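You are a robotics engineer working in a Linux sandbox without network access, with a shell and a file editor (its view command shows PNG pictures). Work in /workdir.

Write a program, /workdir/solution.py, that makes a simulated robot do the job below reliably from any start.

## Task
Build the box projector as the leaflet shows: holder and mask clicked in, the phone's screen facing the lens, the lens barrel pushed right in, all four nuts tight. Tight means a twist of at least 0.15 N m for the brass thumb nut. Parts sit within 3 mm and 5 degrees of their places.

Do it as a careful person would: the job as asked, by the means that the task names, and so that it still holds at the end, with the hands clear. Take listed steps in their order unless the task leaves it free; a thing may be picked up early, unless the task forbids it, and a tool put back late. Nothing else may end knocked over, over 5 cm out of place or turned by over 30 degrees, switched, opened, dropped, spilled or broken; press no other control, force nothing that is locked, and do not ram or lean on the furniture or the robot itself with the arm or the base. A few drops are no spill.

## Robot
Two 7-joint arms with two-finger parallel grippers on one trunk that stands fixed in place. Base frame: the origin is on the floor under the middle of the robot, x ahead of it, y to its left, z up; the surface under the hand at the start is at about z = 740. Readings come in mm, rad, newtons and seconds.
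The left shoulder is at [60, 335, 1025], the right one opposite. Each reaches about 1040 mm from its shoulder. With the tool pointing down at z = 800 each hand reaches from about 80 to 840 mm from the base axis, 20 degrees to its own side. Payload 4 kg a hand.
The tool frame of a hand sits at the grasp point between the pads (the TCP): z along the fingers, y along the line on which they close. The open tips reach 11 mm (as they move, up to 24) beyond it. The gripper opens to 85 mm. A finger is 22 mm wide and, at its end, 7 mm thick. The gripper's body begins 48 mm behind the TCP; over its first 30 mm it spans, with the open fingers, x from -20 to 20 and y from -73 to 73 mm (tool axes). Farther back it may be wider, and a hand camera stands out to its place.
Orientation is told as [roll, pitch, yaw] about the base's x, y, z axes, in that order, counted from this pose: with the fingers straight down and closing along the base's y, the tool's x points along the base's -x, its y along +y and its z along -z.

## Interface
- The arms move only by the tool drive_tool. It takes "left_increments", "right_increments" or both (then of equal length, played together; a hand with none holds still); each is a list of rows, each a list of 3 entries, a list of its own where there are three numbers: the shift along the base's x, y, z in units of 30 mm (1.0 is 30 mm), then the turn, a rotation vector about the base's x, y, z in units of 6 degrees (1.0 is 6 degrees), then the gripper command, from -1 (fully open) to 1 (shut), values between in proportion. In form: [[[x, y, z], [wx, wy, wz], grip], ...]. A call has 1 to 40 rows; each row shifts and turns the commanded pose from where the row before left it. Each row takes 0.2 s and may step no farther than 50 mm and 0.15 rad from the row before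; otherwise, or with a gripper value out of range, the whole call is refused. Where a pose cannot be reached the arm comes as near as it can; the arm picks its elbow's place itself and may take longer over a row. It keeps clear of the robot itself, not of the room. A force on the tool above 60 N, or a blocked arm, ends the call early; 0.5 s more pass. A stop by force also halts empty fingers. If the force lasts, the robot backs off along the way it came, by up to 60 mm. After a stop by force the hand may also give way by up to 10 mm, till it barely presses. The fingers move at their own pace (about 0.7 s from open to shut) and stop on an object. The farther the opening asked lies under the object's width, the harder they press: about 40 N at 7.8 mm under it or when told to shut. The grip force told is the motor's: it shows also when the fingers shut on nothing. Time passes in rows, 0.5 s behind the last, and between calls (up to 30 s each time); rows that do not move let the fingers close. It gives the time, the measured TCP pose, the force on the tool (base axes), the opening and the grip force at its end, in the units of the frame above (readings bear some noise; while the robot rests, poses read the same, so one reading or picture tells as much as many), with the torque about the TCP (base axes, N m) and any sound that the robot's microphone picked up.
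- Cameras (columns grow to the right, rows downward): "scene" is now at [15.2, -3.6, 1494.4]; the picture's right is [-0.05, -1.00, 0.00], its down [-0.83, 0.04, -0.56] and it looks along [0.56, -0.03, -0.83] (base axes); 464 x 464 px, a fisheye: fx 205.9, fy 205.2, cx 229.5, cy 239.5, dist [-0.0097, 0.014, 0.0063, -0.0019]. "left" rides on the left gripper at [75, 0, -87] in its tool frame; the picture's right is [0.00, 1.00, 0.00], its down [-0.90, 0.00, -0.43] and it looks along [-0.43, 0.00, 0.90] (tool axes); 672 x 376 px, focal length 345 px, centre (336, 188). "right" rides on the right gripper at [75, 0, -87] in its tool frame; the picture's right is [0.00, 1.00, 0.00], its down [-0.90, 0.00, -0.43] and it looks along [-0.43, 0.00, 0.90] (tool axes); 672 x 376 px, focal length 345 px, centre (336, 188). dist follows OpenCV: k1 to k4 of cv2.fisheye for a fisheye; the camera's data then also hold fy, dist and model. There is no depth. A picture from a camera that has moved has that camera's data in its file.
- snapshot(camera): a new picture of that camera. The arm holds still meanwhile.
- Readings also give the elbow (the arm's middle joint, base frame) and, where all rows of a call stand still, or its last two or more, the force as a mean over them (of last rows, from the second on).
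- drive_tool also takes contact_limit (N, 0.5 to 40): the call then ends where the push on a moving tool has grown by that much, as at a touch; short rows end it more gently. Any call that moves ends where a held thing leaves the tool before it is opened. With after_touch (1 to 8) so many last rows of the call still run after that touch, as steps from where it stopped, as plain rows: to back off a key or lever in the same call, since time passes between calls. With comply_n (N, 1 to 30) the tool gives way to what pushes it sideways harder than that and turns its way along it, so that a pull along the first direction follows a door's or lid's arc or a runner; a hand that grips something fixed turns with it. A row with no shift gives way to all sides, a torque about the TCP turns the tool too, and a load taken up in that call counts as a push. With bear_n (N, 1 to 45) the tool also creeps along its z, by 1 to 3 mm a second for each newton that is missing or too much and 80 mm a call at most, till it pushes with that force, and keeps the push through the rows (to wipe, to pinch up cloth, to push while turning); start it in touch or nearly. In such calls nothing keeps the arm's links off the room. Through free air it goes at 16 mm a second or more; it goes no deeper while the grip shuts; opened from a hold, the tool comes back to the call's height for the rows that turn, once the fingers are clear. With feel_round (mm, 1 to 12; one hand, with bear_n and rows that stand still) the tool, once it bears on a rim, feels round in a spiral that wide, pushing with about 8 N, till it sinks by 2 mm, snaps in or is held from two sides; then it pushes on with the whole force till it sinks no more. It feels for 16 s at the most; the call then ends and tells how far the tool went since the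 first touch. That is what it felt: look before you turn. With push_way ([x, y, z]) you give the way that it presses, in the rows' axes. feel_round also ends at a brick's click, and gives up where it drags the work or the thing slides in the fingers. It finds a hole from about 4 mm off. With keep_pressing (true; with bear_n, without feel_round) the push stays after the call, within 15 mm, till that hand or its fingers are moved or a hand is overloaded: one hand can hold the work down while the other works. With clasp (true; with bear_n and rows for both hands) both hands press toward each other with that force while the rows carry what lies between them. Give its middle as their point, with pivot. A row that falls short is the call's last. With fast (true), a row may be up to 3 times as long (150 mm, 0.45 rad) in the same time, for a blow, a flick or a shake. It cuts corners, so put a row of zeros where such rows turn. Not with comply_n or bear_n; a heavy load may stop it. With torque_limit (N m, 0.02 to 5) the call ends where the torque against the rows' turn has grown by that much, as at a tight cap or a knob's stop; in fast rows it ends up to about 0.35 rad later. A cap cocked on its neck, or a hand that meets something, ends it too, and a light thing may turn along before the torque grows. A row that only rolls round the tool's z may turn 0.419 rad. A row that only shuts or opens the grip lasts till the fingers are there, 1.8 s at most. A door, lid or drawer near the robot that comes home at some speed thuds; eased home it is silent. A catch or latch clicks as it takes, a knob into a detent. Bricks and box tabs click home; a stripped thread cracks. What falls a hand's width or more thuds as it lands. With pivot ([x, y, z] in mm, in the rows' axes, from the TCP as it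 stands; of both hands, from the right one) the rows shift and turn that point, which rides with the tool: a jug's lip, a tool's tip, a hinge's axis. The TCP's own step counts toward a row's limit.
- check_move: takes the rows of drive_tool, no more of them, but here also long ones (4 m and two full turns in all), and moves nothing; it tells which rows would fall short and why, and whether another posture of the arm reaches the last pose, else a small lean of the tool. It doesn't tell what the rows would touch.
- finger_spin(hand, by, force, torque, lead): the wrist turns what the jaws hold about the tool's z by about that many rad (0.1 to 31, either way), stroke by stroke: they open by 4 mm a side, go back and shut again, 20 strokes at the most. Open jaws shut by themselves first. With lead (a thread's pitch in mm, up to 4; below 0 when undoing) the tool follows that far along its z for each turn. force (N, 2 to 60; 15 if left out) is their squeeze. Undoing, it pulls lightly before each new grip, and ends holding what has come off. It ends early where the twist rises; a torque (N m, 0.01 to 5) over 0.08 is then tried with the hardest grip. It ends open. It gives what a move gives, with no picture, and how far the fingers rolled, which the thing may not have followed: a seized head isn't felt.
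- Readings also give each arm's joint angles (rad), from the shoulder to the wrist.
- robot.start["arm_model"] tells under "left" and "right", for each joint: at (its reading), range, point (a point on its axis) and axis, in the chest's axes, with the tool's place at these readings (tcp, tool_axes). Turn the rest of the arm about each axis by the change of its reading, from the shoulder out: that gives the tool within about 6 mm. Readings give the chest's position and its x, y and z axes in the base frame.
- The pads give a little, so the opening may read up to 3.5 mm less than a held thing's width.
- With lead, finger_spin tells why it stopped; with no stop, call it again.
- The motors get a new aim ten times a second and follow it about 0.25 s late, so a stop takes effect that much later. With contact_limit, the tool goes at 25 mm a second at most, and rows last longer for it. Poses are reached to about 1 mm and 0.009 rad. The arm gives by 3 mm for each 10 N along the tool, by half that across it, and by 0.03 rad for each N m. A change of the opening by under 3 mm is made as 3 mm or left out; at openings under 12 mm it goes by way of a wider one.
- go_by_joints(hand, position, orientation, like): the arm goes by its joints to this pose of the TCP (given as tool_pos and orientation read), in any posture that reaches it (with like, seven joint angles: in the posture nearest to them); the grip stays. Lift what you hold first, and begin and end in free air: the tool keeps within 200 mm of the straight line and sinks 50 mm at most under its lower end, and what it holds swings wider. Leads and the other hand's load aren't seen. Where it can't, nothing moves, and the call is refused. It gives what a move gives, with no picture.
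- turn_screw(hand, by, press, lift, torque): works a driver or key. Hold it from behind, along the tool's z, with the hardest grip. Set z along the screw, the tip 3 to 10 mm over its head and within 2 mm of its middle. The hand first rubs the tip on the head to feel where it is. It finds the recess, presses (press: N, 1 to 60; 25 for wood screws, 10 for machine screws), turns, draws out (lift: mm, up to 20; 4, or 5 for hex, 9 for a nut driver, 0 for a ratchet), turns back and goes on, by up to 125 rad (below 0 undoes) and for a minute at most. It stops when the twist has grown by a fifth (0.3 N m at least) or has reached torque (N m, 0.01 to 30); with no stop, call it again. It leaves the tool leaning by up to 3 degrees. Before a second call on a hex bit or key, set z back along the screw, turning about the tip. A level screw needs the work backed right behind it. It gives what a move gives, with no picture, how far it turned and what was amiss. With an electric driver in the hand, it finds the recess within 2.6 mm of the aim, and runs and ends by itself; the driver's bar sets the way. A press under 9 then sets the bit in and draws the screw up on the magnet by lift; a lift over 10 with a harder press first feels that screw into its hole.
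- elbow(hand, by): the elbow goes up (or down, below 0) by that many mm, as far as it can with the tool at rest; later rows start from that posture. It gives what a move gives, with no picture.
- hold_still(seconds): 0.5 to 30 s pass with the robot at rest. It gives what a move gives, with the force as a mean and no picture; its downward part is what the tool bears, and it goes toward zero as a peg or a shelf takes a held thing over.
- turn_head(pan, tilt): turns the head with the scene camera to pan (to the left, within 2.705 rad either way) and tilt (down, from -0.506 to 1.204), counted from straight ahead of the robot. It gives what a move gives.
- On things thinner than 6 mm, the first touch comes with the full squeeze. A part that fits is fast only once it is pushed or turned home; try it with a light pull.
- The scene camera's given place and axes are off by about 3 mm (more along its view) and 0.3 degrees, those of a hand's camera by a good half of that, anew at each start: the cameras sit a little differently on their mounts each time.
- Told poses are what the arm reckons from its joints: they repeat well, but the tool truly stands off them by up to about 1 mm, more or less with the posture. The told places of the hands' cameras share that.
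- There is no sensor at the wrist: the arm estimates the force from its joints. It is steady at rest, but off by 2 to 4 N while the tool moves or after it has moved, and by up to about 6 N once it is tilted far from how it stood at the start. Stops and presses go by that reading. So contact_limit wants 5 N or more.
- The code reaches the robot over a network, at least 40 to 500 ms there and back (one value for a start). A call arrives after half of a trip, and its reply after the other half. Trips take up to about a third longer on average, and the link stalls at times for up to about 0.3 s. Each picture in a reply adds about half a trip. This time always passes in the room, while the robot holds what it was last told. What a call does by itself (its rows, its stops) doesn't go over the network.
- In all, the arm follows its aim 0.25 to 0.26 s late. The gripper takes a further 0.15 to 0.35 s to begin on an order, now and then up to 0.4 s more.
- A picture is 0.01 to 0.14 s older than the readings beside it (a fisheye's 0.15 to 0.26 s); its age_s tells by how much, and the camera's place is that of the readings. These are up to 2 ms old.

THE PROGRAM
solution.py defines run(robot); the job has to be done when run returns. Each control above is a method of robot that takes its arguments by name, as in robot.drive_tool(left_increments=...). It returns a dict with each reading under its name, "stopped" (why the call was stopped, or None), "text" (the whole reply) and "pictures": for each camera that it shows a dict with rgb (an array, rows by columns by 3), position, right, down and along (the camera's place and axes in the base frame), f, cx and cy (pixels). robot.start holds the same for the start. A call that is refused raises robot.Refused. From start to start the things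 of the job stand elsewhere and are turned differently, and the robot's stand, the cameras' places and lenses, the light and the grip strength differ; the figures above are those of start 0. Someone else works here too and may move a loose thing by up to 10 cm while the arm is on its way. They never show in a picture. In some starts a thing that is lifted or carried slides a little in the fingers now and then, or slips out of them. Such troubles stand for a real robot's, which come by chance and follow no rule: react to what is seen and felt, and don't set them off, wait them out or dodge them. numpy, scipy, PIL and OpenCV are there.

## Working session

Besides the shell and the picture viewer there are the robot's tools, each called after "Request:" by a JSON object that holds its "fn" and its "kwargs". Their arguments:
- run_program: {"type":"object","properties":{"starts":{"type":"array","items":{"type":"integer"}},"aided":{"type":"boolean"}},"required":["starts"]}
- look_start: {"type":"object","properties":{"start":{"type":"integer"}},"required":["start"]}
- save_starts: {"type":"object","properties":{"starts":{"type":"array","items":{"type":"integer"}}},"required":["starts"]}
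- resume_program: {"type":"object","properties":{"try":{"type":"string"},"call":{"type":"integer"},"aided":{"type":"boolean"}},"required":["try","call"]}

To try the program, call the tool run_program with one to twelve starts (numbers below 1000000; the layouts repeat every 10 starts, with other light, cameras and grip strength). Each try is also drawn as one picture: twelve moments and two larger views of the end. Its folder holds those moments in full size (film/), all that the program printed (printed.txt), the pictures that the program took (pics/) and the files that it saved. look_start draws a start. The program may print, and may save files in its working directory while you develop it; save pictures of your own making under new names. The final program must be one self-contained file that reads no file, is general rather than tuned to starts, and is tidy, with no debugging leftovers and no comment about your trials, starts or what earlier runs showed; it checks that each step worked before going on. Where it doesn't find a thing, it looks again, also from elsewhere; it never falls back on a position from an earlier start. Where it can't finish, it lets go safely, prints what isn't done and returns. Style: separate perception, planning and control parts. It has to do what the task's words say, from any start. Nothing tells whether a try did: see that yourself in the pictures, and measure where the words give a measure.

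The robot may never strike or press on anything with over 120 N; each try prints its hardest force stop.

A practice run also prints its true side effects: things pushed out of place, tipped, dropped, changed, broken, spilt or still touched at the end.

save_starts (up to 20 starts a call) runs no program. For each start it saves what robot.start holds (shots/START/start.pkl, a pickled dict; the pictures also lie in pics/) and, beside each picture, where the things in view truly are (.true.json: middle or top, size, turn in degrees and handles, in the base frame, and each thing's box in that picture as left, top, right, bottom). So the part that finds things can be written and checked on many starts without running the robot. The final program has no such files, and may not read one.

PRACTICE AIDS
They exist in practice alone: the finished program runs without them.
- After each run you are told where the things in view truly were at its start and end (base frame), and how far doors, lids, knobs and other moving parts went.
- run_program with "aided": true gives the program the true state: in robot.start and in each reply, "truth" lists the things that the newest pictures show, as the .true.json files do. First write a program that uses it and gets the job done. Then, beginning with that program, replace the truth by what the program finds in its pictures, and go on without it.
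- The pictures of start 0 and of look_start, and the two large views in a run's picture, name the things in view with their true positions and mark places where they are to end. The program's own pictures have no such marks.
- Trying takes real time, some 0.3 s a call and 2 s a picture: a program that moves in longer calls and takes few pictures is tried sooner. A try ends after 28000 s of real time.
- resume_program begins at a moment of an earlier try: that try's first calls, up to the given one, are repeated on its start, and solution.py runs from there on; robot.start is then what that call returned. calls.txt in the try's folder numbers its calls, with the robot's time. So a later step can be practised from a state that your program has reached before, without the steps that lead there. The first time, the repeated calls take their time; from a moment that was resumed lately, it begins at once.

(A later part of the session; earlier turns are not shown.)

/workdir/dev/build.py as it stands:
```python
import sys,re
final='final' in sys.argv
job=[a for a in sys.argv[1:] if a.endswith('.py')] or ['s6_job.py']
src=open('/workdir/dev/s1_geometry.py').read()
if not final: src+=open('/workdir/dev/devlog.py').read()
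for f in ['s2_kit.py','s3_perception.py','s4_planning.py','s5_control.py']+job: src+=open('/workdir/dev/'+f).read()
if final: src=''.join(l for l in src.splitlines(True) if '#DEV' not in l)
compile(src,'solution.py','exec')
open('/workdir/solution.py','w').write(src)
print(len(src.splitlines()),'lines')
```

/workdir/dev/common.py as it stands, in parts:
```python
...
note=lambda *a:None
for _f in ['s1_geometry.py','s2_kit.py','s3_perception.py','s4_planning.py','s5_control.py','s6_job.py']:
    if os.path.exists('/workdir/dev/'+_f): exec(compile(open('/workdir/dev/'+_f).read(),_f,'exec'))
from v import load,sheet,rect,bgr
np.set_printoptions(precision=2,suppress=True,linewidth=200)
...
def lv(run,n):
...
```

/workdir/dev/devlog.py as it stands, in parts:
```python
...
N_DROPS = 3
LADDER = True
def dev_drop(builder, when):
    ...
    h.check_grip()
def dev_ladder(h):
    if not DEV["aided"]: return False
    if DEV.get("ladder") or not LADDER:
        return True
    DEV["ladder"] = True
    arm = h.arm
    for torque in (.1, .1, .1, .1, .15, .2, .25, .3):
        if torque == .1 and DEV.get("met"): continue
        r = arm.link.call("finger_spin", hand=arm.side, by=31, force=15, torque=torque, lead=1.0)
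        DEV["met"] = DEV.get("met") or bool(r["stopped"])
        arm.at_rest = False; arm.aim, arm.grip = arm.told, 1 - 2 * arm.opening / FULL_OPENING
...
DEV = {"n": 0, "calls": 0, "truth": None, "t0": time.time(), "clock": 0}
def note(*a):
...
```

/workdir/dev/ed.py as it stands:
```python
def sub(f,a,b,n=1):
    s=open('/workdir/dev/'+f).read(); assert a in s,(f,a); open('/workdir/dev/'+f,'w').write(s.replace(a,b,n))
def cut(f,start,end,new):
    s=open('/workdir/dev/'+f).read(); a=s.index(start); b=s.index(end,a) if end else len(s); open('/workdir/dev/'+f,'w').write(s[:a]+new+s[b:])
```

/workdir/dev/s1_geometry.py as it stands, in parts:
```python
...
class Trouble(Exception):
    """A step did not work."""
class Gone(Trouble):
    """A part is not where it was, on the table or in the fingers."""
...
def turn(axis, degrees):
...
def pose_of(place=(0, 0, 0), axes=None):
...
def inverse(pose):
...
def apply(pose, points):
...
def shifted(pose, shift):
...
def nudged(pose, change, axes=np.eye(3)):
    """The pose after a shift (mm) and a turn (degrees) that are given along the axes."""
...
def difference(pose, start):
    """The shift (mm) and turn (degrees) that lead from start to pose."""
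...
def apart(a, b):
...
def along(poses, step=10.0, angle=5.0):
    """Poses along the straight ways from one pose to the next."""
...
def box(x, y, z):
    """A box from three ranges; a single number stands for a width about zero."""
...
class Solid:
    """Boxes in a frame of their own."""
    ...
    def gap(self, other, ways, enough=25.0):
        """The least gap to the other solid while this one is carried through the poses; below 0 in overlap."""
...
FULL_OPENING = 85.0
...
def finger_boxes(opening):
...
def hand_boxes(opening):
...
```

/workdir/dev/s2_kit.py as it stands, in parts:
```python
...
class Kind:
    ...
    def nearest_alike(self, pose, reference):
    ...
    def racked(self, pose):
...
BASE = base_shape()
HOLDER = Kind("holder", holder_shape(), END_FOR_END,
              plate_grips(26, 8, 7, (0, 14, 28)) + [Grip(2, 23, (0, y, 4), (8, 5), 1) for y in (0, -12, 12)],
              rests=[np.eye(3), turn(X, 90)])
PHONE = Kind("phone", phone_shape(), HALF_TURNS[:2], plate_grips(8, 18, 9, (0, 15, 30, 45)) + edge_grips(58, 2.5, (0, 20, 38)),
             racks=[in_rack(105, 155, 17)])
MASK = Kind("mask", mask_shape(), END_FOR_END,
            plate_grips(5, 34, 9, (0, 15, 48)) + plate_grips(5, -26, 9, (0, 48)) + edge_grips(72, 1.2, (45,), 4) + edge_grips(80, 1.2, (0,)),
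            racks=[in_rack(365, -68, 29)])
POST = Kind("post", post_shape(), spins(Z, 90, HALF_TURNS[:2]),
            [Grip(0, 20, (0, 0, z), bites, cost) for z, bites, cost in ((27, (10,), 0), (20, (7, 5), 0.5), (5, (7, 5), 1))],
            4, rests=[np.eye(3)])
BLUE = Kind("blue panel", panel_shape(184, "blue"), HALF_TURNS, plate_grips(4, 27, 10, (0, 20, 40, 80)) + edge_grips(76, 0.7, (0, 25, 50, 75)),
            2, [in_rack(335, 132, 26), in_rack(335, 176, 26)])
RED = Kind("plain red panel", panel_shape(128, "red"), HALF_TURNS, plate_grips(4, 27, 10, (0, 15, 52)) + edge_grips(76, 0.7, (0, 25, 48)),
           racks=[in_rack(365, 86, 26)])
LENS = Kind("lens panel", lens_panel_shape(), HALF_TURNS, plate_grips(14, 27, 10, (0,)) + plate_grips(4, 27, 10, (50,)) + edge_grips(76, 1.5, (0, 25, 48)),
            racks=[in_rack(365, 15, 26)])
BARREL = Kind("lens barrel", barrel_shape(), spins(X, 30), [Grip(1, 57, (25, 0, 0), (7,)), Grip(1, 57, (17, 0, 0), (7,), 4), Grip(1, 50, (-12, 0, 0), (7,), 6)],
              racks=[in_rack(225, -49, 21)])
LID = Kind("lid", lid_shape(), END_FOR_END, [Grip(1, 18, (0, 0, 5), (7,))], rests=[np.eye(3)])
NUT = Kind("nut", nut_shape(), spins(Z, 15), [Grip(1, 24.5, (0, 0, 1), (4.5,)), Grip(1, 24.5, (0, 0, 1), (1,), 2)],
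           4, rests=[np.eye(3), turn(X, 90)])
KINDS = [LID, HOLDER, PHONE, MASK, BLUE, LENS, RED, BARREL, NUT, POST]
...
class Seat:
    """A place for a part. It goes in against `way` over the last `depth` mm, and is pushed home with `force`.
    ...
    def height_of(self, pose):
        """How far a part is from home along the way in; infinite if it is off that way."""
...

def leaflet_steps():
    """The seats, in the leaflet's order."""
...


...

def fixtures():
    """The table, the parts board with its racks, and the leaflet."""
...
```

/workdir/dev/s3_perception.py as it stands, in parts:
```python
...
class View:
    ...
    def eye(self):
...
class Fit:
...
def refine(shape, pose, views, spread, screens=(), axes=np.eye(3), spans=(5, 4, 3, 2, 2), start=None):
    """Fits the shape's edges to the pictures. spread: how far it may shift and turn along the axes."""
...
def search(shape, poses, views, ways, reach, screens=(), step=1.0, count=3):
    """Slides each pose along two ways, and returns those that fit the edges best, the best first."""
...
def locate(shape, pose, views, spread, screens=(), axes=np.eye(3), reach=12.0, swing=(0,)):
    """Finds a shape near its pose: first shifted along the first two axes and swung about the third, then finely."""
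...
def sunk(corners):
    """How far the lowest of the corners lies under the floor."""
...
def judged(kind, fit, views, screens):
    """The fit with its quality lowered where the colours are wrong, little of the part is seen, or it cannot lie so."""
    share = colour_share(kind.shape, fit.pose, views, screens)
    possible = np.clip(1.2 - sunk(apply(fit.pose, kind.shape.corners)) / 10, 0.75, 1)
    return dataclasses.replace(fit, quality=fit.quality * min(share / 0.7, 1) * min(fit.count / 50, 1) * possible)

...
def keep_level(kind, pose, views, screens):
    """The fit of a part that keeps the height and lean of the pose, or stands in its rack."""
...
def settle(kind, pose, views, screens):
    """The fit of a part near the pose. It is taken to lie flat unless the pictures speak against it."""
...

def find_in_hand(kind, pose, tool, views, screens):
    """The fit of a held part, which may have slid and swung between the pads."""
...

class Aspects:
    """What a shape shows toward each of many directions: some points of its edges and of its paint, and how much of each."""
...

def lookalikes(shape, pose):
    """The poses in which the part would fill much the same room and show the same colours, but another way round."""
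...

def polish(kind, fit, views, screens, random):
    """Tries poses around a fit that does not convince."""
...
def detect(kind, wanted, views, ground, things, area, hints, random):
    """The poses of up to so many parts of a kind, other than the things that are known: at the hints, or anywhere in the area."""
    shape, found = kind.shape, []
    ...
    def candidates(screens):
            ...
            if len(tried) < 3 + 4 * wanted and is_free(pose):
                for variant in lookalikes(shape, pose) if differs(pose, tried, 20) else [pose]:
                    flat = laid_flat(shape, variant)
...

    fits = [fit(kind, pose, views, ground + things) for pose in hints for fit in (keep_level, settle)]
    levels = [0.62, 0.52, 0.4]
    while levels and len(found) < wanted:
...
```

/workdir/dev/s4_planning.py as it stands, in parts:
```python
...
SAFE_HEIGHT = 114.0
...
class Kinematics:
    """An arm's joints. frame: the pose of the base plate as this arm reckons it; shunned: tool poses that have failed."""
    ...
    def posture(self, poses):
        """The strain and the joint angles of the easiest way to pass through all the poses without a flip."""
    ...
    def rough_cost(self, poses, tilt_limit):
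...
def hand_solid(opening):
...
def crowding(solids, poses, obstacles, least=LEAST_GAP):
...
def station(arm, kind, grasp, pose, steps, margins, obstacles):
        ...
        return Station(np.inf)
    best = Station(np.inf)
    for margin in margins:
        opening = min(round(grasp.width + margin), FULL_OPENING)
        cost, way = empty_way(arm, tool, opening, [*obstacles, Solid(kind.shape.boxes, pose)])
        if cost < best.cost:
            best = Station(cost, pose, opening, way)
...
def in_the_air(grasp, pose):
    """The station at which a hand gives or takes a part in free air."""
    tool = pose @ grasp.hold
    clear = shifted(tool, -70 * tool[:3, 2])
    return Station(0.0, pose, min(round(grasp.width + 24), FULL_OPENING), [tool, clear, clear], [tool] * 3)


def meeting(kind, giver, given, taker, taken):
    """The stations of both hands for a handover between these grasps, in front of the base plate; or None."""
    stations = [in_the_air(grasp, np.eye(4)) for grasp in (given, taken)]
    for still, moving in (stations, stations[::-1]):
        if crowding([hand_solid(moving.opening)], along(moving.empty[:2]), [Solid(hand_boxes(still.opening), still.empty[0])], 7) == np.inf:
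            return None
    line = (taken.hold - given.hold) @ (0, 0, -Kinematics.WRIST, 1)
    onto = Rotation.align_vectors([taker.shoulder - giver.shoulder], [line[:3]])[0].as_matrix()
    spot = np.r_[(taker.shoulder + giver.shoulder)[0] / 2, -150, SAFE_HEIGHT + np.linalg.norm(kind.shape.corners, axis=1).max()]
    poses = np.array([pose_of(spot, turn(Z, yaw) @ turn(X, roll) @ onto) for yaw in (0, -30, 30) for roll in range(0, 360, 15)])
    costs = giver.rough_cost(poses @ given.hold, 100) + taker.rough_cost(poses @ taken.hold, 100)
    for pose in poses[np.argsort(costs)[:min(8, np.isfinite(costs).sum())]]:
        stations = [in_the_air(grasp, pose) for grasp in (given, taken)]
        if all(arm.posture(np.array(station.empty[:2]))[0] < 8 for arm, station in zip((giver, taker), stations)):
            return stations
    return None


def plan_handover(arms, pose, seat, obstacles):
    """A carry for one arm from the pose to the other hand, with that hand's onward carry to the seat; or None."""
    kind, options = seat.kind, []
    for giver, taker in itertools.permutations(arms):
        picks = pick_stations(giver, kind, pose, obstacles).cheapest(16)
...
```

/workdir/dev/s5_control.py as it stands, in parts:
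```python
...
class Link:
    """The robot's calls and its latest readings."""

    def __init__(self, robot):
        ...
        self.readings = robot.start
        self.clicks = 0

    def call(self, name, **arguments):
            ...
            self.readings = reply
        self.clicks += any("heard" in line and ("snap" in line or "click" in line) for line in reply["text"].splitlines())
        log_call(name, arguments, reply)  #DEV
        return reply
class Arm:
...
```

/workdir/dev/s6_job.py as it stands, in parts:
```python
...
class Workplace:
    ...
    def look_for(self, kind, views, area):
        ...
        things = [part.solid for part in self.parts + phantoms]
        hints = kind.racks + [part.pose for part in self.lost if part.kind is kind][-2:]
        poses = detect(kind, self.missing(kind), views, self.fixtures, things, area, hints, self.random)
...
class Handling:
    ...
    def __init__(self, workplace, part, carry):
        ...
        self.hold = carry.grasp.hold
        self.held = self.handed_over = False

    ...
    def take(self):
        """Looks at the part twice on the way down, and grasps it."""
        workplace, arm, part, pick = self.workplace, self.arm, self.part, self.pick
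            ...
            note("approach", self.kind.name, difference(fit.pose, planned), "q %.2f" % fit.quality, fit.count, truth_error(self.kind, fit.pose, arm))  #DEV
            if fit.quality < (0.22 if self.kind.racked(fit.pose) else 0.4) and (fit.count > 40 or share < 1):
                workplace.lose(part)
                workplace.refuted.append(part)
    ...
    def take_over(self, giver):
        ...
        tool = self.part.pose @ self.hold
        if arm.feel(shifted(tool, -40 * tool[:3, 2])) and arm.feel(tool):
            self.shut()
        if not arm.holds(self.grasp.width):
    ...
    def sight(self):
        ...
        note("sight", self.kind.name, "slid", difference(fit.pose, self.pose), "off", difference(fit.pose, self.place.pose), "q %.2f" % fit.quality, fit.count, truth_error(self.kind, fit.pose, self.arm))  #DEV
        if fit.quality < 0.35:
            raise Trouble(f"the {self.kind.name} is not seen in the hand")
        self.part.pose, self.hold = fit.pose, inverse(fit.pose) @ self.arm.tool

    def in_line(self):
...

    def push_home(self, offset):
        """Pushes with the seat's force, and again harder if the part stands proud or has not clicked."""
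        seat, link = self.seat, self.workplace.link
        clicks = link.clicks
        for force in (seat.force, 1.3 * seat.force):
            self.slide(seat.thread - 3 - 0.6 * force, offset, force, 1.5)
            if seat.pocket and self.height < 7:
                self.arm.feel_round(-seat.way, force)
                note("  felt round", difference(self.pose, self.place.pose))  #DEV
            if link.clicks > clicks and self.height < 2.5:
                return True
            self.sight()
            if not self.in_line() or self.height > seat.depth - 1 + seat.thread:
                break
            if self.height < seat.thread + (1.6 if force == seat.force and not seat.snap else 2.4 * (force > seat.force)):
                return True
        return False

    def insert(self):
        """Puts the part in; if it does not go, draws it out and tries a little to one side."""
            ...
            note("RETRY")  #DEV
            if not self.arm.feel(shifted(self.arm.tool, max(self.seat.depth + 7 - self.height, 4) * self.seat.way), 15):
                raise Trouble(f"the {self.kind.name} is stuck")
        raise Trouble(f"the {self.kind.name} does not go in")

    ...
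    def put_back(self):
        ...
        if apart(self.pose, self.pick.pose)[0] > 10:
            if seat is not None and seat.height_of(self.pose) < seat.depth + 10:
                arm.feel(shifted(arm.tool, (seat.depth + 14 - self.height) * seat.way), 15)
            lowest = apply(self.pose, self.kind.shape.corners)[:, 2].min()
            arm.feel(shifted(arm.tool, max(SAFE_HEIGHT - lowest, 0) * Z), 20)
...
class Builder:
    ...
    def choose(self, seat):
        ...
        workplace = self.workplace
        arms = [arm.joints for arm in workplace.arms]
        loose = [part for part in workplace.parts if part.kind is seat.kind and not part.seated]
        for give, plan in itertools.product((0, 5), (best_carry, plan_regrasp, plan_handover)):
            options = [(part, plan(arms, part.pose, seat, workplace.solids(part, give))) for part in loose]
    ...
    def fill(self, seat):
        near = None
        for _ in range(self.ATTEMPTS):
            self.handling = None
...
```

View /workdir/pics/v.png

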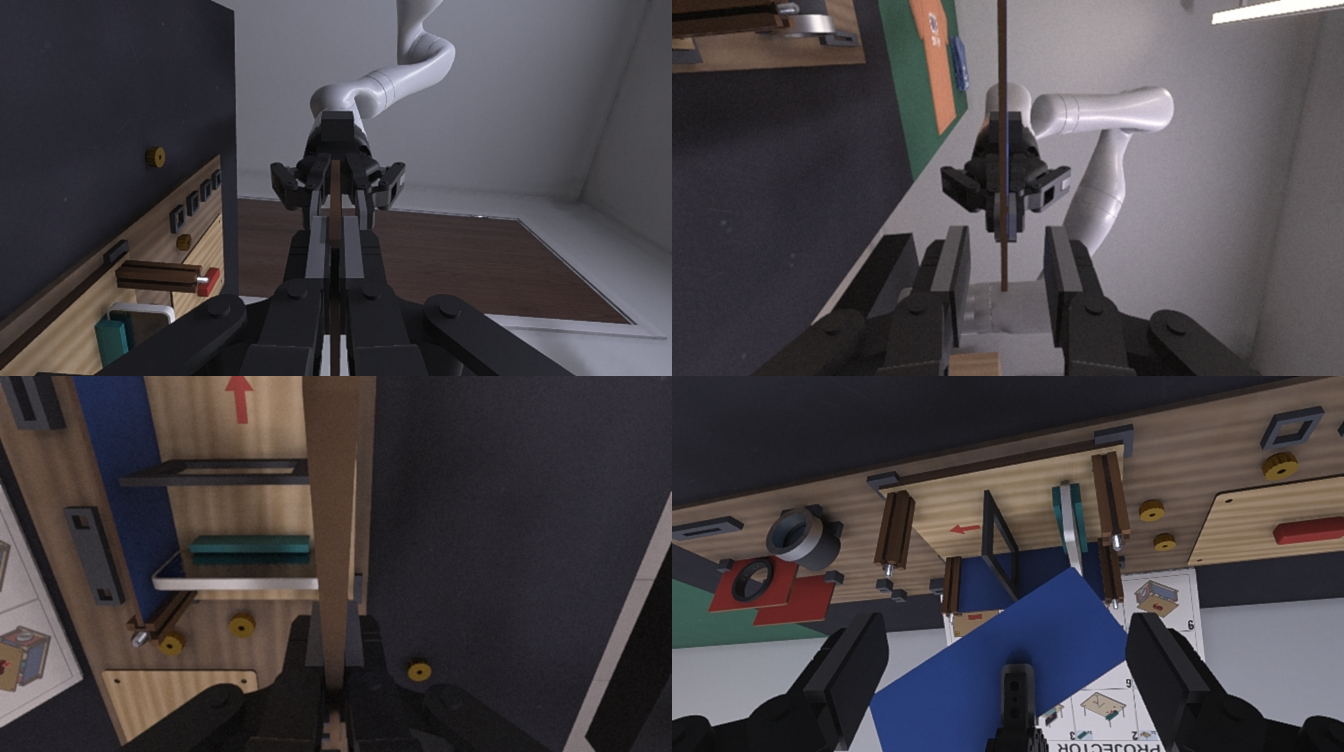

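```bash
cd /workdir/dev; mkdir -p old/c9; cp s?_*.py devlog.py old/c9/; cat > t_w.py <<'EOF'
"""way-round check on the first in-hand sights of logged runs"""
from common import *
import re,glob,sys,time
K={k.name:k for k in KINDS}
def other_ways_round(kind, pose):
    others = []
    for variant in lookalikes(kind.shape, pose):
        if all(apart(kind.nearest_alike(variant, known), known)[1] > 20 for known in (pose, *others)):
            others.append(variant)
    return others
def vec(s): return np.array([float(x) for x in s.split()])
for d in sys.argv[1:]:
    looks=[]; want=None; steps=leaflet_steps()
    for l in open('/workdir/runs/%s/log.txt'%d):
        m=re.search(r'look (\w) v(\d+)',l)
        if m: looks.append(int(m[2]))
        m=re.search(r'CARRY (.*?) (left|right) \[(.*?)\] -> \[(.*?)\]',l)
        if m:
            kind=K[m[1]]; to=vec(m[4]); ks=[i for i,s in enumerate(steps) if s.kind is kind and np.allclose(s.pose[:3,3],to,atol=.5)]
            want=ks[0] if ks else ([i for i,s in enumerate(steps) if s.kind is kind][0] if 'onward' in l and kind.count==1 else None); skip='onward' in l
        m=re.search(r'sight .* off \[(.*?)\] q (\S+)',l)
        if m and want is not None:
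            if skip: skip=False; continue
            seat=steps[want]; kind=seat.kind; pose=nudged(seat.pose,vec(m[1])); vs=[lv(d,n) for n in looks[-2:]]
            screens=[Solid(BASE.boxes,np.eye(4)),*fixtures()]+[Solid(s.kind.shape.boxes,s.pose) for s in steps[:want]]; want=None
            if not other_ways_round(kind,pose): continue
            hs=Solid(hand_solid(round(vs[0].opening)).boxes,vs[0].tool)
            for v,ex in zip(vs,([],[hs])):
                f=refine(BASE,np.eye(4),[v],(1.5,1.5,.7,.05,.05,.2),screens[1:]+[Solid(kind.shape.boxes,pose)]+ex,spans=(5,3,2,2))
                if f.quality>.5 and f.count>20: v.tool=inverse(f.pose)@v.tool
            vs[1].blocked.append(hs); tool=vs[0].tool; t0=time.time()
            def f(p): 
                fit=locate(kind.shape,p,vs,(3,3,.6,.3,.3,3),screens,tool[:3,[2,0,1]],8); return fit.quality,judged(kind,fit,vs,screens).quality
            own=f(pose); riv=sorted([f(p) for p in other_ways_round(kind,pose)],key=lambda r:-r[1])
            print(d[-3:],looks[-2],'%-12s'%kind.name,'logged',m[2],'own %.2f/%.2f'%own,'rival %.2f/%.2f'%riv[0],'diff %+.2f'%(riv[0][1]-own[1]),len(riv),'%.1fs'%(time.time()-t0),'<<<<' if riv[0][1]>own[1]-.03 else '',flush=True)
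EOF
export OMP_NUM_THREADS=1; (python t_w.py 019_start135 019_start136 018_start120 018_start121 018_start122 018_start123 019_start130 > w1.txt 2>&1 &) ; python t_w.py 019_start132 019_start133 019_start137 019_start138 019_start139 019_start141 019_start134 > w2.txt 2>&1; sleep 20; cat w1.txt w2.txt | sort -k3,3 -s
```

```text
135 22 holder       logged 0.77 own 0.77/0.77 rival 0.51/0.51 diff -0.26 3 1.1s 
136 21 holder       logged 0.79 own 0.79/0.79 rival 0.51/0.51 diff -0.28 3 0.7s 
120 23 holder       logged 0.68 own 0.69/0.69 rival 0.45/0.45 diff -0.23 3 0.9s 
121 22 holder       logged 0.82 own 0.82/0.82 rival 0.61/0.61 diff -0.22 3 0.7s 
122 23 holder       logged 0.82 own 0.81/0.81 rival 0.58/0.58 diff -0.23 3 0.9s 
123 22 holder       logged 0.75 own 0.75/0.75 rival 0.53/0.53 diff -0.22 3 0.7s 
130 23 holder       logged 0.79 own 0.79/0.79 rival 0.54/0.54 diff -0.25 3 1.0s 
132 23 holder       logged 0.81 own 0.82/0.82 rival 0.55/0.55 diff -0.26 3 1.1s 
133 22 holder       logged 0.80 own 0.81/0.81 rival 0.58/0.58 diff -0.23 3 0.9s 
137 22 holder       logged 0.80 own 0.80/0.80 rival 0.60/0.60 diff -0.20 3 0.8s 
138 24 holder       logged 0.75 own 0.74/0.74 rival 0.58/0.58 diff -0.17 3 0.8s 
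139 23 holder       logged 0.77 own 0.78/0.78 rival 0.55/0.55 diff -0.23 3 0.6s 
141 22 holder       logged 0.80 own 0.80/0.80 rival 0.55/0.55 diff -0.25 3 0.7s 
134 34 holder       logged 0.75 own 0.76/0.76 rival 0.50/0.50 diff -0.26 3 0.7s 
135 153 lens barrel  logged 0.78 own 0.78/0.78 rival 0.66/0.66 diff -0.12 5 1.6s 
136 165 lens barrel  logged 0.80 own 0.80/0.80 rival 0.62/0.62 diff -0.18 5 1.6s 
120 172 lens barrel  logged 0.74 own 0.75/0.75 rival 0.57/0.57 diff -0.18 5 1.8s 
121 159 lens barrel  logged 0.82 own 0.82/0.82 rival 0.68/0.68 diff -0.14 5 1.6s 
122 147 lens barrel  logged 0.83 own 0.83/0.83 rival 0.65/0.65 diff -0.17 5 1.7s 
123 146 lens barrel  logged 0.76 own 0.76/0.76 rival 0.64/0.64 diff -0.12 5 2.0s 
130 172 lens barrel  logged 0.80 own 0.80/0.80 rival 0.64/0.64 diff -0.16 5 1.7s 
132 167 lens barrel  logged 0.84 own 0.84/0.84 rival 0.63/0.63 diff -0.21 5 1.9s 
133 169 lens barrel  logged 0.83 own 0.84/0.84 rival 0.67/0.67 diff -0.17 5 1.2s 
137 177 lens barrel  logged 0.75 own 0.73/0.73 rival 0.61/0.61 diff -0.12 5 1.9s 
138 164 lens barrel  logged 0.90 own 0.90/0.90 rival 0.50/0.47 diff -0.43 5 1.4s 
139 168 lens barrel  logged 0.81 own 0.80/0.80 rival 0.65/0.65 diff -0.15 5 1.8s 
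141 168 lens barrel  logged 0.80 own 0.79/0.79 rival 0.64/0.64 diff -0.15 5 1.6s 
135 165 lid          logged 0.63 own 0.62/0.62 rival 0.92/0.58 diff -0.04 1 0.4s 
136 177 lid          logged 0.65 own 0.65/0.65 rival 0.78/0.51 diff -0.14 1 0.4s 
120 184 lid          logged 0.60 own 0.60/0.60 rival 0.67/0.43 diff -0.17 1 0.5s 
121 171 lid          logged 0.62 own 0.61/0.61 rival 0.81/0.52 diff -0.09 1 0.6s 
122 159 lid          logged 0.71 own 0.72/0.72 rival 0.98/0.69 diff -0.04 1 0.7s 
123 158 lid          logged 0.61 own 0.61/0.61 rival 0.92/0.58 diff -0.03 1 0.5s <<<<
130 184 lid          logged 0.66 own 0.67/0.67 rival 0.84/0.60 diff -0.07 1 0.7s 
132 193 lid          logged 0.68 own 0.68/0.68 rival 0.96/0.68 diff +0.01 1 0.7s <<<<
133 181 lid          logged 0.64 own 0.64/0.64 rival 0.93/0.59 diff -0.05 1 0.7s 
137 189 lid          logged 0.64 own 0.64/0.64 rival 0.92/0.59 diff -0.04 1 0.6s 
138 176 lid          logged 0.62 own 0.62/0.62 rival 0.93/0.59 diff -0.03 1 0.6s 
139 180 lid          logged 0.67 own 0.67/0.67 rival 0.91/0.60 diff -0.07 1 0.6s 
141 180 lid          logged 0.62 own 0.61/0.61 rival 0.78/0.50 diff -0.11 1 0.6s 
135 40 mask         logged 0.69 own 0.69/0.69 rival 0.51/0.51 diff -0.18 1 0.8s 
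136 48 mask         logged 0.67 own 0.66/0.66 rival 0.82/0.82 diff +0.15 1 0.7s <<<<
120 41 mask         logged 0.65 own 0.66/0.66 rival 0.48/0.48 diff -0.18 1 0.7s 
121 40 mask         logged 0.61 own 0.76/0.76 rival 0.59/0.59 diff -0.17 1 0.6s 
122 41 mask         logged 0.80 own 0.80/0.80 rival 0.60/0.60 diff -0.20 1 0.7s 
123 42 mask         logged 0.72 own 0.73/0.73 rival 0.56/0.56 diff -0.17 1 0.7s 
130 50 mask         logged 0.78 own 0.78/0.78 rival 0.58/0.58 diff -0.20 1 0.6s 
132 41 mask         logged 0.81 own 0.81/0.81 rival 0.61/0.61 diff -0.19 1 0.7s 
133 40 mask         logged 0.81 own 0.81/0.81 rival 0.57/0.57 diff -0.24 1 0.7s 
137 47 mask         logged 0.79 own 0.79/0.79 rival 0.60/0.60 diff -0.18 1 0.7s 
138 42 mask         logged 0.75 own 0.76/0.76 rival 0.57/0.57 diff -0.18 1 0.5s 
139 41 mask         logged 0.80 own 0.80/0.80 rival 0.64/0.64 diff -0.17 1 0.4s 
141 43 mask         logged 0.67 own 0.69/0.69 rival 0.46/0.46 diff -0.22 1 0.6s 
135 175 nut          logged 0.86 own 0.83/0.83 rival 0.49/0.49 diff -0.35 1 0.4s 
135 199 nut          logged 0.85 own 0.85/0.85 rival 0.54/0.54 diff -0.31 1 0.5s 
135 216 nut          logged 0.68 own 0.80/0.80 rival 0.50/0.50 diff -0.30 1 0.6s 
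135 261 nut          logged 0.61 own 0.60/0.60 rival 0.47/0.47 diff -0.12 1 0.6s 
135 269 nut          logged 0.58 own 0.60/0.60 rival 0.69/0.69 diff +0.09 1 0.6s <<<<
135 275 nut          logged 0.54 own 0.54/0.54 rival 0.73/0.73 diff +0.19 1 0.5s <<<<
136 219 nut          logged 0.67 own 0.69/0.69 rival 0.40/0.40 diff -0.29 1 0.6s 
136 250 nut          logged 0.78 own 0.67/0.67 rival 0.43/0.43 diff -0.24 1 0.7s 
136 260 nut          logged 0.73 own 0.68/0.68 rival 0.48/0.48 diff -0.20 1 0.7s 
136 270 nut          logged 0.72 own 0.58/0.58 rival 0.42/0.42 diff -0.16 1 0.7s 
120 194 nut          logged 0.69 own 0.60/0.60 rival 0.43/0.43 diff -0.17 1 0.5s 
120 212 nut          logged 0.74 own 0.73/0.73 rival 0.48/0.48 diff -0.25 1 0.5s 
120 237 nut          logged 0.76 own 0.72/0.72 rival 0.53/0.53 diff -0.19 1 0.6s 
120 263 nut          logged 0.72 own 0.74/0.74 rival 0.44/0.44 diff -0.31 1 0.5s 
121 188 nut          logged 0.80 own 0.78/0.78 rival 0.49/0.49 diff -0.30 1 0.7s 
121 206 nut          logged 0.89 own 0.87/0.87 rival 0.51/0.51 diff -0.36 1 0.7s 
121 224 nut          logged 0.81 own 0.67/0.67 rival 0.46/0.46 diff -0.22 1 0.6s 
121 244 nut          logged 0.71 own 0.81/0.81 rival 0.53/0.53 diff -0.28 1 0.5s 
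122 169 nut          logged 0.87 own 0.87/0.87 rival 0.54/0.54 diff -0.33 1 0.4s 
122 187 nut          logged 0.87 own 0.83/0.83 rival 0.49/0.49 diff -0.35 1 0.6s 
122 205 nut          logged 0.86 own 0.70/0.70 rival 0.48/0.48 diff -0.22 1 0.7s 
122 225 nut          logged 0.63 own 0.67/0.67 rival 0.45/0.45 diff -0.21 1 0.5s 
123 168 nut          logged 0.73 own 0.82/0.82 rival 0.56/0.56 diff -0.26 1 0.5s 
123 186 nut          logged 0.86 own 0.85/0.85 rival 0.56/0.56 diff -0.29 1 0.6s 
123 204 nut          logged 0.66 own 0.67/0.67 rival 0.45/0.45 diff -0.22 1 0.7s 
123 222 nut          logged 0.73 own 0.72/0.72 rival 0.45/0.45 diff -0.26 1 0.7s 
130 194 nut          logged 0.86 own 0.85/0.85 rival 0.49/0.49 diff -0.37 1 0.6s 
130 229 nut          logged 0.80 own 0.78/0.78 rival 0.46/0.46 diff -0.31 1 0.7s 
130 243 nut          logged 0.84 own 0.76/0.76 rival 0.44/0.44 diff -0.32 1 0.4s 
132 203 nut          logged 0.89 own 0.85/0.85 rival 0.48/0.48 diff -0.37 1 0.7s 
132 245 nut          logged 0.78 own 0.78/0.78 rival 0.45/0.45 diff -0.33 1 0.6s 
132 262 nut          logged 0.67 own 0.67/0.67 rival 0.53/0.53 diff -0.14 1 0.7s 
133 191 nut          logged 0.81 own 0.84/0.70 rival 0.51/0.46 diff -0.23 1 0.5s 
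133 215 nut          logged 0.87 own 0.87/0.68 rival 0.58/0.53 diff -0.15 1 0.7s 
133 225 nut          logged 0.77 own 0.77/0.77 rival 0.53/0.53 diff -0.23 1 0.7s 
133 235 nut          logged 0.76 own 0.81/0.81 rival 0.54/0.54 diff -0.27 1 0.6s 
137 199 nut          logged 0.74 own 0.75/0.75 rival 0.49/0.49 diff -0.27 1 0.6s 
137 223 nut          logged 0.82 own 0.81/0.81 rival 0.50/0.50 diff -0.31 1 0.6s 
137 233 nut          logged 0.79 own 0.81/0.81 rival 0.48/0.48 diff -0.33 1 0.7s 
138 186 nut          logged 0.76 own 0.83/0.83 rival 0.50/0.50 diff -0.33 1 0.7s 
138 221 nut          logged 0.81 own 0.68/0.68 rival 0.44/0.44 diff -0.24 1 0.7s 
138 231 nut          logged 0.71 own 0.84/0.84 rival 0.53/0.53 diff -0.31 1 0.7s 
139 190 nut          logged 0.76 own 0.76/0.76 rival 0.44/0.44 diff -0.31 1 0.6s 
139 216 nut          logged 0.79 own 0.85/0.85 rival 0.50/0.50 diff -0.35 1 0.7s 
139 226 nut          logged 0.85 own 0.70/0.70 rival 0.46/0.46 diff -0.24 1 0.6s 
139 238 nut          logged 0.71 own 0.60/0.60 rival 0.39/0.39 diff -0.20 1 0.5s 
141 190 nut          logged 0.71 own 0.87/0.87 rival 0.54/0.54 diff -0.33 1 0.7s 
141 214 nut          logged 0.72 own 0.71/0.71 rival 0.42/0.42 diff -0.29 1 0.8s 
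141 224 nut          logged 0.80 own 0.62/0.62 rival 0.45/0.45 diff -0.17 1 0.6s 
141 236 nut          logged 0.73 own 0.75/0.75 rival 0.52/0.52 diff -0.23 1 0.5s 
135 30 phone        logged 0.86 own 0.86/0.86 rival 0.61/0.03 diff -0.83 1 0.7s 
136 29 phone        logged 0.76 own 0.77/0.77 rival 0.61/0.09 diff -0.68 1 0.5s 
120 31 phone        logged 0.61 own 0.61/0.61 rival 0.62/0.03 diff -0.58 1 0.6s 
121 30 phone        logged 0.87 own 0.88/0.88 rival 0.66/0.03 diff -0.85 1 0.4s 
122 31 phone        logged 0.83 own 0.83/0.83 rival 0.40/0.02 diff -0.81 1 0.8s 
123 32 phone        logged 0.83 own 0.83/0.83 rival 0.63/0.11 diff -0.72 1 0.4s 
130 31 phone        logged 0.88 own 0.88/0.88 rival 0.64/0.08 diff -0.81 1 0.5s 
132 31 phone        logged 0.87 own 0.87/0.87 rival 0.34/0.02 diff -0.85 1 0.7s 
133 30 phone        logged 0.92 own 0.92/0.92 rival 0.65/0.03 diff -0.89 1 0.7s 
137 30 phone        logged 0.80 own 0.80/0.80 rival 0.55/0.11 diff -0.69 1 0.6s 
138 32 phone        logged 0.86 own 0.86/0.86 rival 0.64/0.03 diff -0.83 1 0.4s 
139 31 phone        logged 0.88 own 0.87/0.87 rival 0.34/0.02 diff -0.85 1 0.8s 
141 37 phone        logged 0.82 own 0.82/0.82 rival 0.48/0.05 diff -0.77 1 0.5s 
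```

```bash
cd /workdir/dev; cat > e16.py <<'EOF'
from ed import *
# seats as a constant
cut('s2_kit.py','def leaflet_steps():','def fixtures():','''CORNERS = [(98, 70), (-98, 70), (98, -70), (-98, -70)]
LEAFLET = [Seat(HOLDER, pose_of((-62, 0, 7.3)), 8, 24, tilt=31, snap=7),
           Seat(PHONE, pose_of((-62, 0, 35.5)), 17, 10),
           Seat(MASK, pose_of((12, 0, 32)), 8, 24, tilt=31, snap=1),
           *(Seat(POST, pose_of((x, y, 37)), 90, 10, tilt=31, pocket=True) for x, y in CORNERS),
           *(Seat(BLUE, pose_of((0, y, 38), turn(Z, 90)), 77, 10) for y in (70, -70)),
           Seat(LENS, pose_of((98, 0, 38)), 77, 10),
           Seat(RED, pose_of((-98, 0, 38)), 77, 10),
           Seat(BARREL, pose_of((95, 0, 38)), 34, 7, X),
           Seat(LID, pose_of((0, 0, 89)), 10, 10, tilt=31),
           *(Seat(NUT, pose_of((x, y, 88)), 6, 6, tilt=1, thread=5) for x, y in CORNERS)]


def seat_holding(kind, pose):
    return next((seat for seat in LEAFLET if seat.kind is kind and seat.holds(pose)), None)


def freeing_steps(kind, pose):
    """The first moves that could take a part away from where it is, the best first."""
    seat = seat_holding(kind, pose)
    if seat is not None:
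        return [(seat.depth + 14 - seat.height_of(pose)) * seat.way]
    return [24 * Z] + [24 * Z + 12 * side for side in (X, -X, Y, -Y) if not kind.racked(pose)]


''')
sub('s6_job.py','leaflet_steps()','list(LEAFLET)')
sub('common.py','from v import','leaflet_steps=lambda:list(LEAFLET)\nfrom v import')
sub('s3_perception.py','''    possible = np.clip(1.2 - sunk(apply(fit.pose, kind.shape.corners)) / 10, 0.75, 1)
''','''    possible = 1 if seat_holding(kind, fit.pose) else np.clip(1.2 - sunk(apply(fit.pose, kind.shape.corners)) / 10, 0.75, 1)
''')
# in-hand fit and way round
cut('s3_perception.py','def find_in_hand(','class Aspects:','''def locate_in_hand(shape, pose, tool, views, screens, reach, swing):
    step = min(math.degrees(3.0 / np.linalg.norm(shape.corners, axis=1).max()), 8)
    angles = np.arange(-math.ceil(swing / step), math.ceil(swing / step) + 1) * step
    return locate(shape, pose, views, (3, 3, 0.6, 0.3, 0.3, 3), screens, tool[:3, [2, 0, 1]], reach, angles)


def find_in_hand(kind, pose, tool, views, screens):
    """The fit of a held part, which may have slid and swung between the pads."""
    near = locate_in_hand(kind.shape, pose, tool, views, screens, 8, 4)
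    far = near if near.quality > 0.66 else locate_in_hand(kind.shape, pose, tool, views, screens, 24, 40)
    return far if far.quality > near.quality + 0.08 else near


def lookalikes(shape, pose):
    """The poses in which the part would fill much the same room and show the same colours, but another way round."""
    middle, size = next(iter(shape.paint.values()))[:, :3].mean(0), np.ptp(shape.corners, axis=0)
    turns = [axes for axes in Rotation.create_group("O").as_matrix() if np.allclose(np.abs(axes) @ size, size, rtol=0.25)]
    return [pose @ pose_of(middle - axes @ middle, axes) for axes in turns]


def other_way_round(kind, pose, fit, hand, views, screens):
    """The pose of a held part if the pictures clearly show it another way round than the fit has it; else None."""
    tried, best = [pose], Fit(None, judged(kind, fit, views, screens).quality + 0.06, 0, None)
    for rival in lookalikes(kind.shape, pose):
        if all(apart(kind.nearest_alike(rival, known), known)[1] > 20 for known in tried):
            tried.append(rival)
            found = judged(kind, locate_in_hand(kind.shape, rival, hand.pose, views, screens, 8, 0), views, screens)
            if found.quality > best.quality and hand.gap(Solid(kind.shape.boxes, found.pose), np.eye(4)[None]) > -3:
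                best = found
    return best.pose


''')
s=open('s3_perception.py').read(); a=s.rindex('def lookalikes('); b=s.index('def polish(',a); open('s3_perception.py','w').write(s[:a]+s[b:])
sub('s3_perception.py','''    fits = [fit(kind, pose, views, ground + things) for pose in hints for fit in (keep_level, settle)]
''','''    seats = [shifted(seat.pose, (seat.snap + seat.thread) * seat.way) for seat in LEAFLET if seat.kind is kind]
    fits = [keep_level(kind, pose, views, ground + things) for pose in kind.racks]
    fits += [settle(kind, variant, views, ground + things) for pose in kind.racks + seats + hints for variant in lookalikes(shape, pose)]
''')
sub('s6_job.py','hints = kind.racks + [part.pose','hints = [part.pose')
# planner: go on through the poses until one works
sub('s4_planning.py','''        best = Station(np.inf)
        for k in np.argsort(self.rough[g])[:tries]:
            if self.rough[g, k] >= min(best.cost, limit):
                break
''','''        best = Station(np.inf)
        for rank, k in enumerate(np.argsort(self.rough[g])):
            if self.rough[g, k] >= min(best.cost, limit) or rank >= tries and best.cost < limit:
                break
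''')
# handover: higher, and with a look from the side
sub('s4_planning.py','''    clear = shifted(tool, -70 * tool[:3, 2])
    return Station(0.0, pose, min(round(grasp.width + 24), FULL_OPENING), [tool, clear, clear], [tool] * 3)''','''    clear = shifted(tool, -70 * tool[:3, 2])
    beside = shifted(clear, math.copysign(60, tool[2, 1]) * tool[:3, 1] - 20 * tool[:3, 2])
    return Station(0.0, pose, min(round(grasp.width + 24), FULL_OPENING), [tool, clear, beside], [tool] * 3)''')
sub('s4_planning.py','"""The station at which a hand gives or takes a part in free air."""','"""The station at which a hand gives or takes a part in free air. It comes from the side, where its camera sees a plate\'s face."""')
cut('s4_planning.py','def meeting(','def plan_handover(','''def meeting(kind, giver, given, taker, taken):
    """The stations of both hands for a handover between these grasps, in front of the base plate; or None."""
    def clash(pose, count):
        stations = [in_the_air(grasp, pose) for grasp in (given, taken)]
        return any(crowding([hand_solid(moving.opening)], along(moving.empty[:count]), [Solid(hand_boxes(still.opening), still.empty[0])], 7) == np.inf
                   for still, moving in (stations, stations[::-1]))

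    if clash(np.eye(4), 2):
        return None
    line = (taken.hold - given.hold) @ (0, 0, -Kinematics.WRIST, 1)
    onto = Rotation.align_vectors([taker.shoulder - giver.shoulder], [line[:3]])[0].as_matrix()
    spot = np.r_[(taker.shoulder + giver.shoulder)[0] / 2, -150, SAFE_HEIGHT + max(np.linalg.norm(kind.shape.corners, axis=1).max(), 100)]
    poses = np.array([pose_of(spot, turn(Z, yaw) @ turn(X, roll) @ onto) for yaw in (0, -30, 30) for roll in range(0, 360, 15)])
    costs = giver.rough_cost(poses @ given.hold, 100) + taker.rough_cost(poses @ taken.hold, 100)
    for pose in poses[np.argsort(costs)[:min(8, np.isfinite(costs).sum())]]:
        stations = [in_the_air(grasp, pose) for grasp in (given, taken)]
        if all(arm.posture(np.array(station.empty))[0] < 8 for arm, station in zip((giver, taker), stations)) and not clash(pose, 3):
            return stations
    return None


''')
sub('s6_job.py','''        if arm.feel(shifted(tool, -40 * tool[:3, 2])) and arm.feel(tool):
''','''        if arm.feel(shifted(tool, -70 * tool[:3, 2])) and arm.feel(tool):
''')
# clicks
sub('s5_control.py','self.clicks = 0','self.clicked = False')
sub('s5_control.py','''        self.clicks += any("heard" in line and ("snap" in line or "click" in line) for line in reply["text"].splitlines())
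''','''        for sound in re.findall(r"snap|click|pop", " ".join(re.findall(r"heard:.*", reply["text"]))):
            self.clicked = sound != "pop"
''')
sub('s5_control.py','"""The robot\'s calls and its latest readings."""','"""The robot\'s calls and its latest readings. clicked: a tab was heard to click home, and not to pop out since."""')
cut('s6_job.py','    def push_home(','    def insert(','''    def push_home(self, offset):
        """Pushes with the seat's force, and again harder if the part stands proud or has not clicked."""
        seat, link = self.seat, self.workplace.link
        for force, slack in ((seat.force, 1.6), (1.3 * seat.force, 2.4)):
            self.slide(seat.thread - 3 - 0.6 * force, offset, force, 1.5)
            if seat.pocket and self.height < 7:
                self.arm.feel_round(-seat.way, force)
                note("  felt round", difference(self.pose, self.place.pose))  #DEV
            if seat.snap and link.clicked:
                return True
            self.sight()
            if not self.in_line() or self.height > seat.depth - 1 + seat.thread:
                break
            if not seat.snap and self.height < seat.thread + slack:
                return True
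        return False

''')
sub('s6_job.py','''        near = None
        for _ in range(self.ATTEMPTS):''','''        near, self.workplace.link.clicked = None, False
        for _ in range(self.ATTEMPTS):''')
sub('s6_job.py','''            if seat is not None and seat.height_of(self.pose) < seat.depth + 10:
                arm.feel(shifted(arm.tool, (seat.depth + 14 - self.height) * seat.way), 15)
''','''            if seat is not None and seat.height_of(self.pose) < seat.depth + 10:
                self.draw_out(14)
''')
sub('s6_job.py','''            if not self.arm.feel(shifted(self.arm.tool, max(self.seat.depth + 7 - self.height, 4) * self.seat.way), 15):
                raise Trouble(f"the {self.kind.name} is stuck")
''','''            self.draw_out(7)
''')
sub('s6_job.py','''    def insert(self):''','''    def draw_out(self, clearance):
        if not self.arm.feel(shifted(self.arm.tool, max(self.seat.depth + clearance - self.height, 4) * self.seat.way), 15):
            raise Trouble(f"the {self.kind.name} is stuck")

    def insert(self):''')
# way round
sub('s6_job.py','self.held = self.handed_over = False','self.held = self.handed_over = self.sighted = False')
sub('s6_job.py','''        if fit.quality < 0.35:
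            raise Trouble(f"the {self.kind.name} is not seen in the hand")
        self.part.pose, self.hold = fit.pose, inverse(fit.pose) @ self.arm.tool
''','''        if not self.sighted:
            self.check_way_round(fit, views, screens)
        if fit.quality < 0.35:
            raise Trouble(f"the {self.kind.name} is not seen in the hand")
        self.part.pose, self.hold, self.sighted = fit.pose, inverse(fit.pose) @ self.arm.tool, True

    def check_way_round(self, fit, views, screens):
        fingers = Solid(finger_boxes(round(self.grasp.width)), self.arm.tool)
        pose = other_way_round(self.kind, self.pose, fit, fingers, views, screens)
        if pose is not None:
            flip = inverse(self.pose) @ pose
            self.hold, self.pick.pose = inverse(flip) @ self.hold, self.pick.pose @ flip
            raise Gone(f"the {self.kind.name} is another way round than it seemed")
''')
# blind approach
cut('s6_job.py','            if fit.quality < (0.22 if','                workplace.lose(part)','''            if fit.count <= 40:
                continue
            if fit.quality < (0.22 if self.kind.racked(fit.pose) else 0.4):
''')
sub('s6_job.py','"""Looks at the part twice on the way down, and grasps it."""','"""Looks at the part twice on the way down, unless the box hides it, and grasps it."""')
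# dev
sub('devlog.py','LADDER = True','LADDER = False')
cut('devlog.py','def dev_ladder(h):','DEV = {','''def dev_ladder(h):
    if not DEV["aided"]: return False
    h.arm.jaws(h.place.opening)
    return True
def dev_choose(w, seat):
    DEV["c"] = DEV.get("c", 0) + 1
    pickle.dump(dict(seat=LEAFLET.index(seat), parts=[(p.kind.name, p.pose, p.seated) for p in w.parts], frames=[a.joints.frame for a in w.arms],
                     shunned=[a.joints.shunned for a in w.arms]), open("c%03d.pkl" % DEV["c"], "wb"))
    note("  . choose c%03d" % DEV["c"])
''')
sub('s6_job.py','''        arms = [arm.joints for arm in workplace.arms]
''','''        arms = [arm.joints for arm in workplace.arms]
        dev_choose(workplace, seat)  #DEV
''')
EOF
python e16.py && python build.py && grep -h -o "heard[^']*" /workdir/runs/019_start13[0-3]/log.txt | sort | uniq -c; grep -n "heard" mock.py | head
```

```text
2373 lines
      6 heard: snap
      5 heard: thud
64:                    s.T[k]=m.shifted(s.T[k],-z*h.arm.joints.frame[:3,:3]@h.seat.way); r=s.out(0); r['stopped']='contact'; r['text']='heard: snap' if h.seat.snap else ''
```

```bash
cd /workdir/dev; cat > e17.py <<'EOF'
from ed import *
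cut('s3_perception.py','def lookalikes(','class Aspects:','''def lookalikes(kind, pose):
    """The pose, and those in which the part would fill much the same room and show the same colours, but another way round."""
    middle, size = next(iter(kind.shape.paint.values()))[:, :3].mean(0), np.ptp(kind.shape.corners, axis=0)
    poses = [pose]
    for axes in Rotation.create_group("O").as_matrix():
        other = pose @ pose_of(middle - axes @ middle, axes)
        if np.allclose(np.abs(axes) @ size, size, rtol=0.25) and all(apart(kind.nearest_alike(other, known), known)[1] > 20 for known in poses):
            poses.append(other)
    return poses


def other_way_round(kind, pose, fit, fingers, views, screens):
    """The pose of a held part if the pictures clearly show it another way round than the fit has it; else None."""
    best = Fit(None, judged(kind, fit, views, screens).quality + 0.06, 0, None)
    for rival in lookalikes(kind, pose)[1:]:
        found = judged(kind, locate_in_hand(kind.shape, rival, fingers.pose, views, screens, 8, 0), views, screens)
        if found.quality > best.quality and fingers.gap(Solid(kind.shape.boxes, found.pose), np.eye(4)[None]) > -3:
            best = found
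    return best.pose


''')
sub('s3_perception.py','for variant in lookalikes(shape, pose) if differs','for variant in lookalikes(kind, pose) if differs')
cut('s3_perception.py','    seats = [shifted(seat.pose','    levels = [','''    usual = kind.racks + [shifted(seat.pose, (seat.snap + seat.thread) * seat.way) for seat in LEAFLET if seat.kind is kind]
    fits = [keep_level(kind, pose, views, ground + things) for pose in usual]
    fits += [settle(kind, variant, views, ground + things) for pose in usual + hints for variant in lookalikes(kind, pose)]
''')
sub('s3_perception.py','other than the things that are known: at the hints, or anywhere in the area."""','other than the known things: in racks or seats, at the hints, or anywhere in the area."""')
EOF
python e17.py; python build.py; ./lg 019 136 143 161 | grep look; cat > t_r.py <<'EOF'
from common import *
import common,sys
K={k.name:k for k in KINDS}
for k in KINDS: print(k.name,len(lookalikes(k,np.eye(4))))
common.note=print
vs=[lv('019_start136',n) for n in range(36,42)][-5:]
things=[Solid(s.kind.shape.boxes,s.pose) for s in LEAFLET[:2]]
import time; t0=time.time()
print(detect(MASK,1,vs,[Solid(BASE.boxes,np.eye(4)),*fixtures()],things,box(480,(-240,215),0),[pose_of((12,0,154))],np.random.default_rng(0)),time.time()-t0)
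EOF
```

```text
2375 lines
[149 336 393 58] . look r v039
[152 339 395 58] . look r v040
[155 342 398 58] . look r v041
[158 346 400 58] . look r v042
[161 358 406 58] . look r v043
```

```bash
cd /workdir/dev; export OMP_NUM_THREADS=1; sed -i 's/range(36,42)/range(39,44)/' t_r.py; python t_r.py | cut -c1-250; python t_q.py; (time python mock.py 0) 2>&1 | tail -5
```

```text
lid 2
holder 4
phone 2
mask 2
blue panel 1
lens panel 1
plain red panel 1
lens barrel 6
nut 2
post 1
  climbed [([12.0, -1.0, 39.0], np.float64(4.29)), ([12.0, 1.0, 40.0], np.float64(3.99)), ([90.0, 135.0, 31.0], np.float64(1.26)), ([44.0, 201.0, 24.0], np.float64(1.23)), ([102.0, 135.0, 29.0], np.float64(1.22))]
  fits [([12.0, 0.0, 31.0], 0.8), ([12.0, 0.0, 31.0], 0.69), ([12.0, 0.0, 31.0], 0.69), ([12.0, 0.0, 40.0], np.float64(0.63)), ([12.0, 0.0, 40.0], np.float64(0.62)), ([12.0, 0.0, 40.0], np.float64(0.62)), ([12.0, 18.0, 40.0], np.float64(0.41)), ([12.
detected mask [11.81  0.17 31.49] [0. 0. 1.] q 0.80 1607
[array([[ 1.  ,  0.  , -0.  , 11.81],
       [-0.  ,  1.  , -0.  ,  0.17],
       [ 0.  ,  0.  ,  1.  , 31.49],
       [ 0.  ,  0.  ,  0.  ,  1.  ]])] 5.781003475189209
-5 0 ('left', np.float64(4.069332172931781), 'tilt   0 camup  0.0 camdir    0', 'tilt   0 camup  0.0 camdir   15') 0.6623296737670898
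[16, 0] [4, 4]
-5 7 ('left', np.float64(5.328007047868603), 'tilt   0 camup  0.0 camdir    7', 'tilt   0 camup  0.0 camdir   15') 0.6586849689483643
[16, 0] [4, 4]
-5.4 0 ('left', np.float64(4.180909349763497), 'tilt   0 camup  0.0 camdir    0', 'tilt   0 camup  0.0 camdir   15') 0.7426643371582031
[16, 0] [4, 4]
-5.4 7 ('left', np.float64(5.439597873075741), 'tilt   0 camup  0.0 camdir    7', 'tilt   0 camup  0.0 camdir   15') 0.8175289630889893
[16, 0] [4, 4]
-6.5 0 ('left', np.float64(4.639767413719073), 'tilt   0 camup  0.0 camdir    0', 'tilt   0 camup  0.0 camdir   15') 0.612865686416626
[16, 0] [4, 4]
-6.5 7 ('left', np.float64(5.898493418162146), 'tilt   0 camup  0.0 camdir    7', 'tilt   0 camup  0.0 camdir   15') 0.707535982131958
[16, 0] [4, 4]
192
dry run ok 770 calls 1389 s

real	0m44.606s
user	0m43.275s
sys	0m0.595s
```

```bash
cd /workdir/dev; export OMP_NUM_THREADS=1; timeout 560 python t_p.py > p1.txt 2>&1; grep -c . p1.txt; grep 'NONE\|Error' p1.txt; awk '{print $NF}' p1.txt | sort -n | tail -8 | tr '\n' ' '
```

```text
65
2:13 lens panel [365.  48.  15.] [1.  0.  0.3]  NONE picks [0, 0] 0.0 7.9s
2:20 nut [-66.  39.   6.] [-0. -0.  1.] (clash) NONE picks [0, 0] 38.7 6.4s
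2:41 blue panel [335. 153.  33.] [0.6 0.  0.8]  NONE picks [0, 0] 0.0 9.0s
3:19 nut [-156.  -54.   -6.] [-0. -0. -1.]  NONE picks [10, 0] 17.6 8.5s
3:54 mask [66. 10.  2.] [-1.  0. -0.]  NONE picks [0, 0] 0.0 1.0s
5:42 blue panel [-16.   9.   1.] [-1. -0.  0.] (clash) NONE picks [0, 0] 0.0 4.7s
6:11 blue panel [108. 124.  15.] [-0.7 -0.   0.7]  NONE picks [0, 0] 0.0 3.9s
6:18 nut [ 21. -36.   7.] [-0.  0.  1.] (clash) NONE picks [0, 0] 56.8 7.7s
6:35 lid [-0.  1. 23.] [0.  0.1 1. ] (clash) NONE picks [0, 0] 51.0 10.2s
8:12 phone [-86.  32.   4.] [-1.  0. -0.] (clash) NONE picks [0, 0] 0.0 1.0s
8:19 nut [-26.  52.  10.] [0.3 0.4 0.8]  NONE picks [0, 0] 30.4 3.5s
8:54 mask [264.  45.   7.] [ 1.   0.1 -0.2]  NONE picks [0, 0] 0.0 4.3s
9:13 lens panel [164.  17.  -2.] [-1.   0.1  0. ]  NONE picks [16, 16] 0.0 19.3s
9:42 blue panel [334. 154.  33.] [-0.6  0.  -0.8]  NONE picks [0, 0] 0.0 10.8s
6.4s 7.7s 7.9s 8.5s 9.0s 10.2s 10.8s 19.3s 
```

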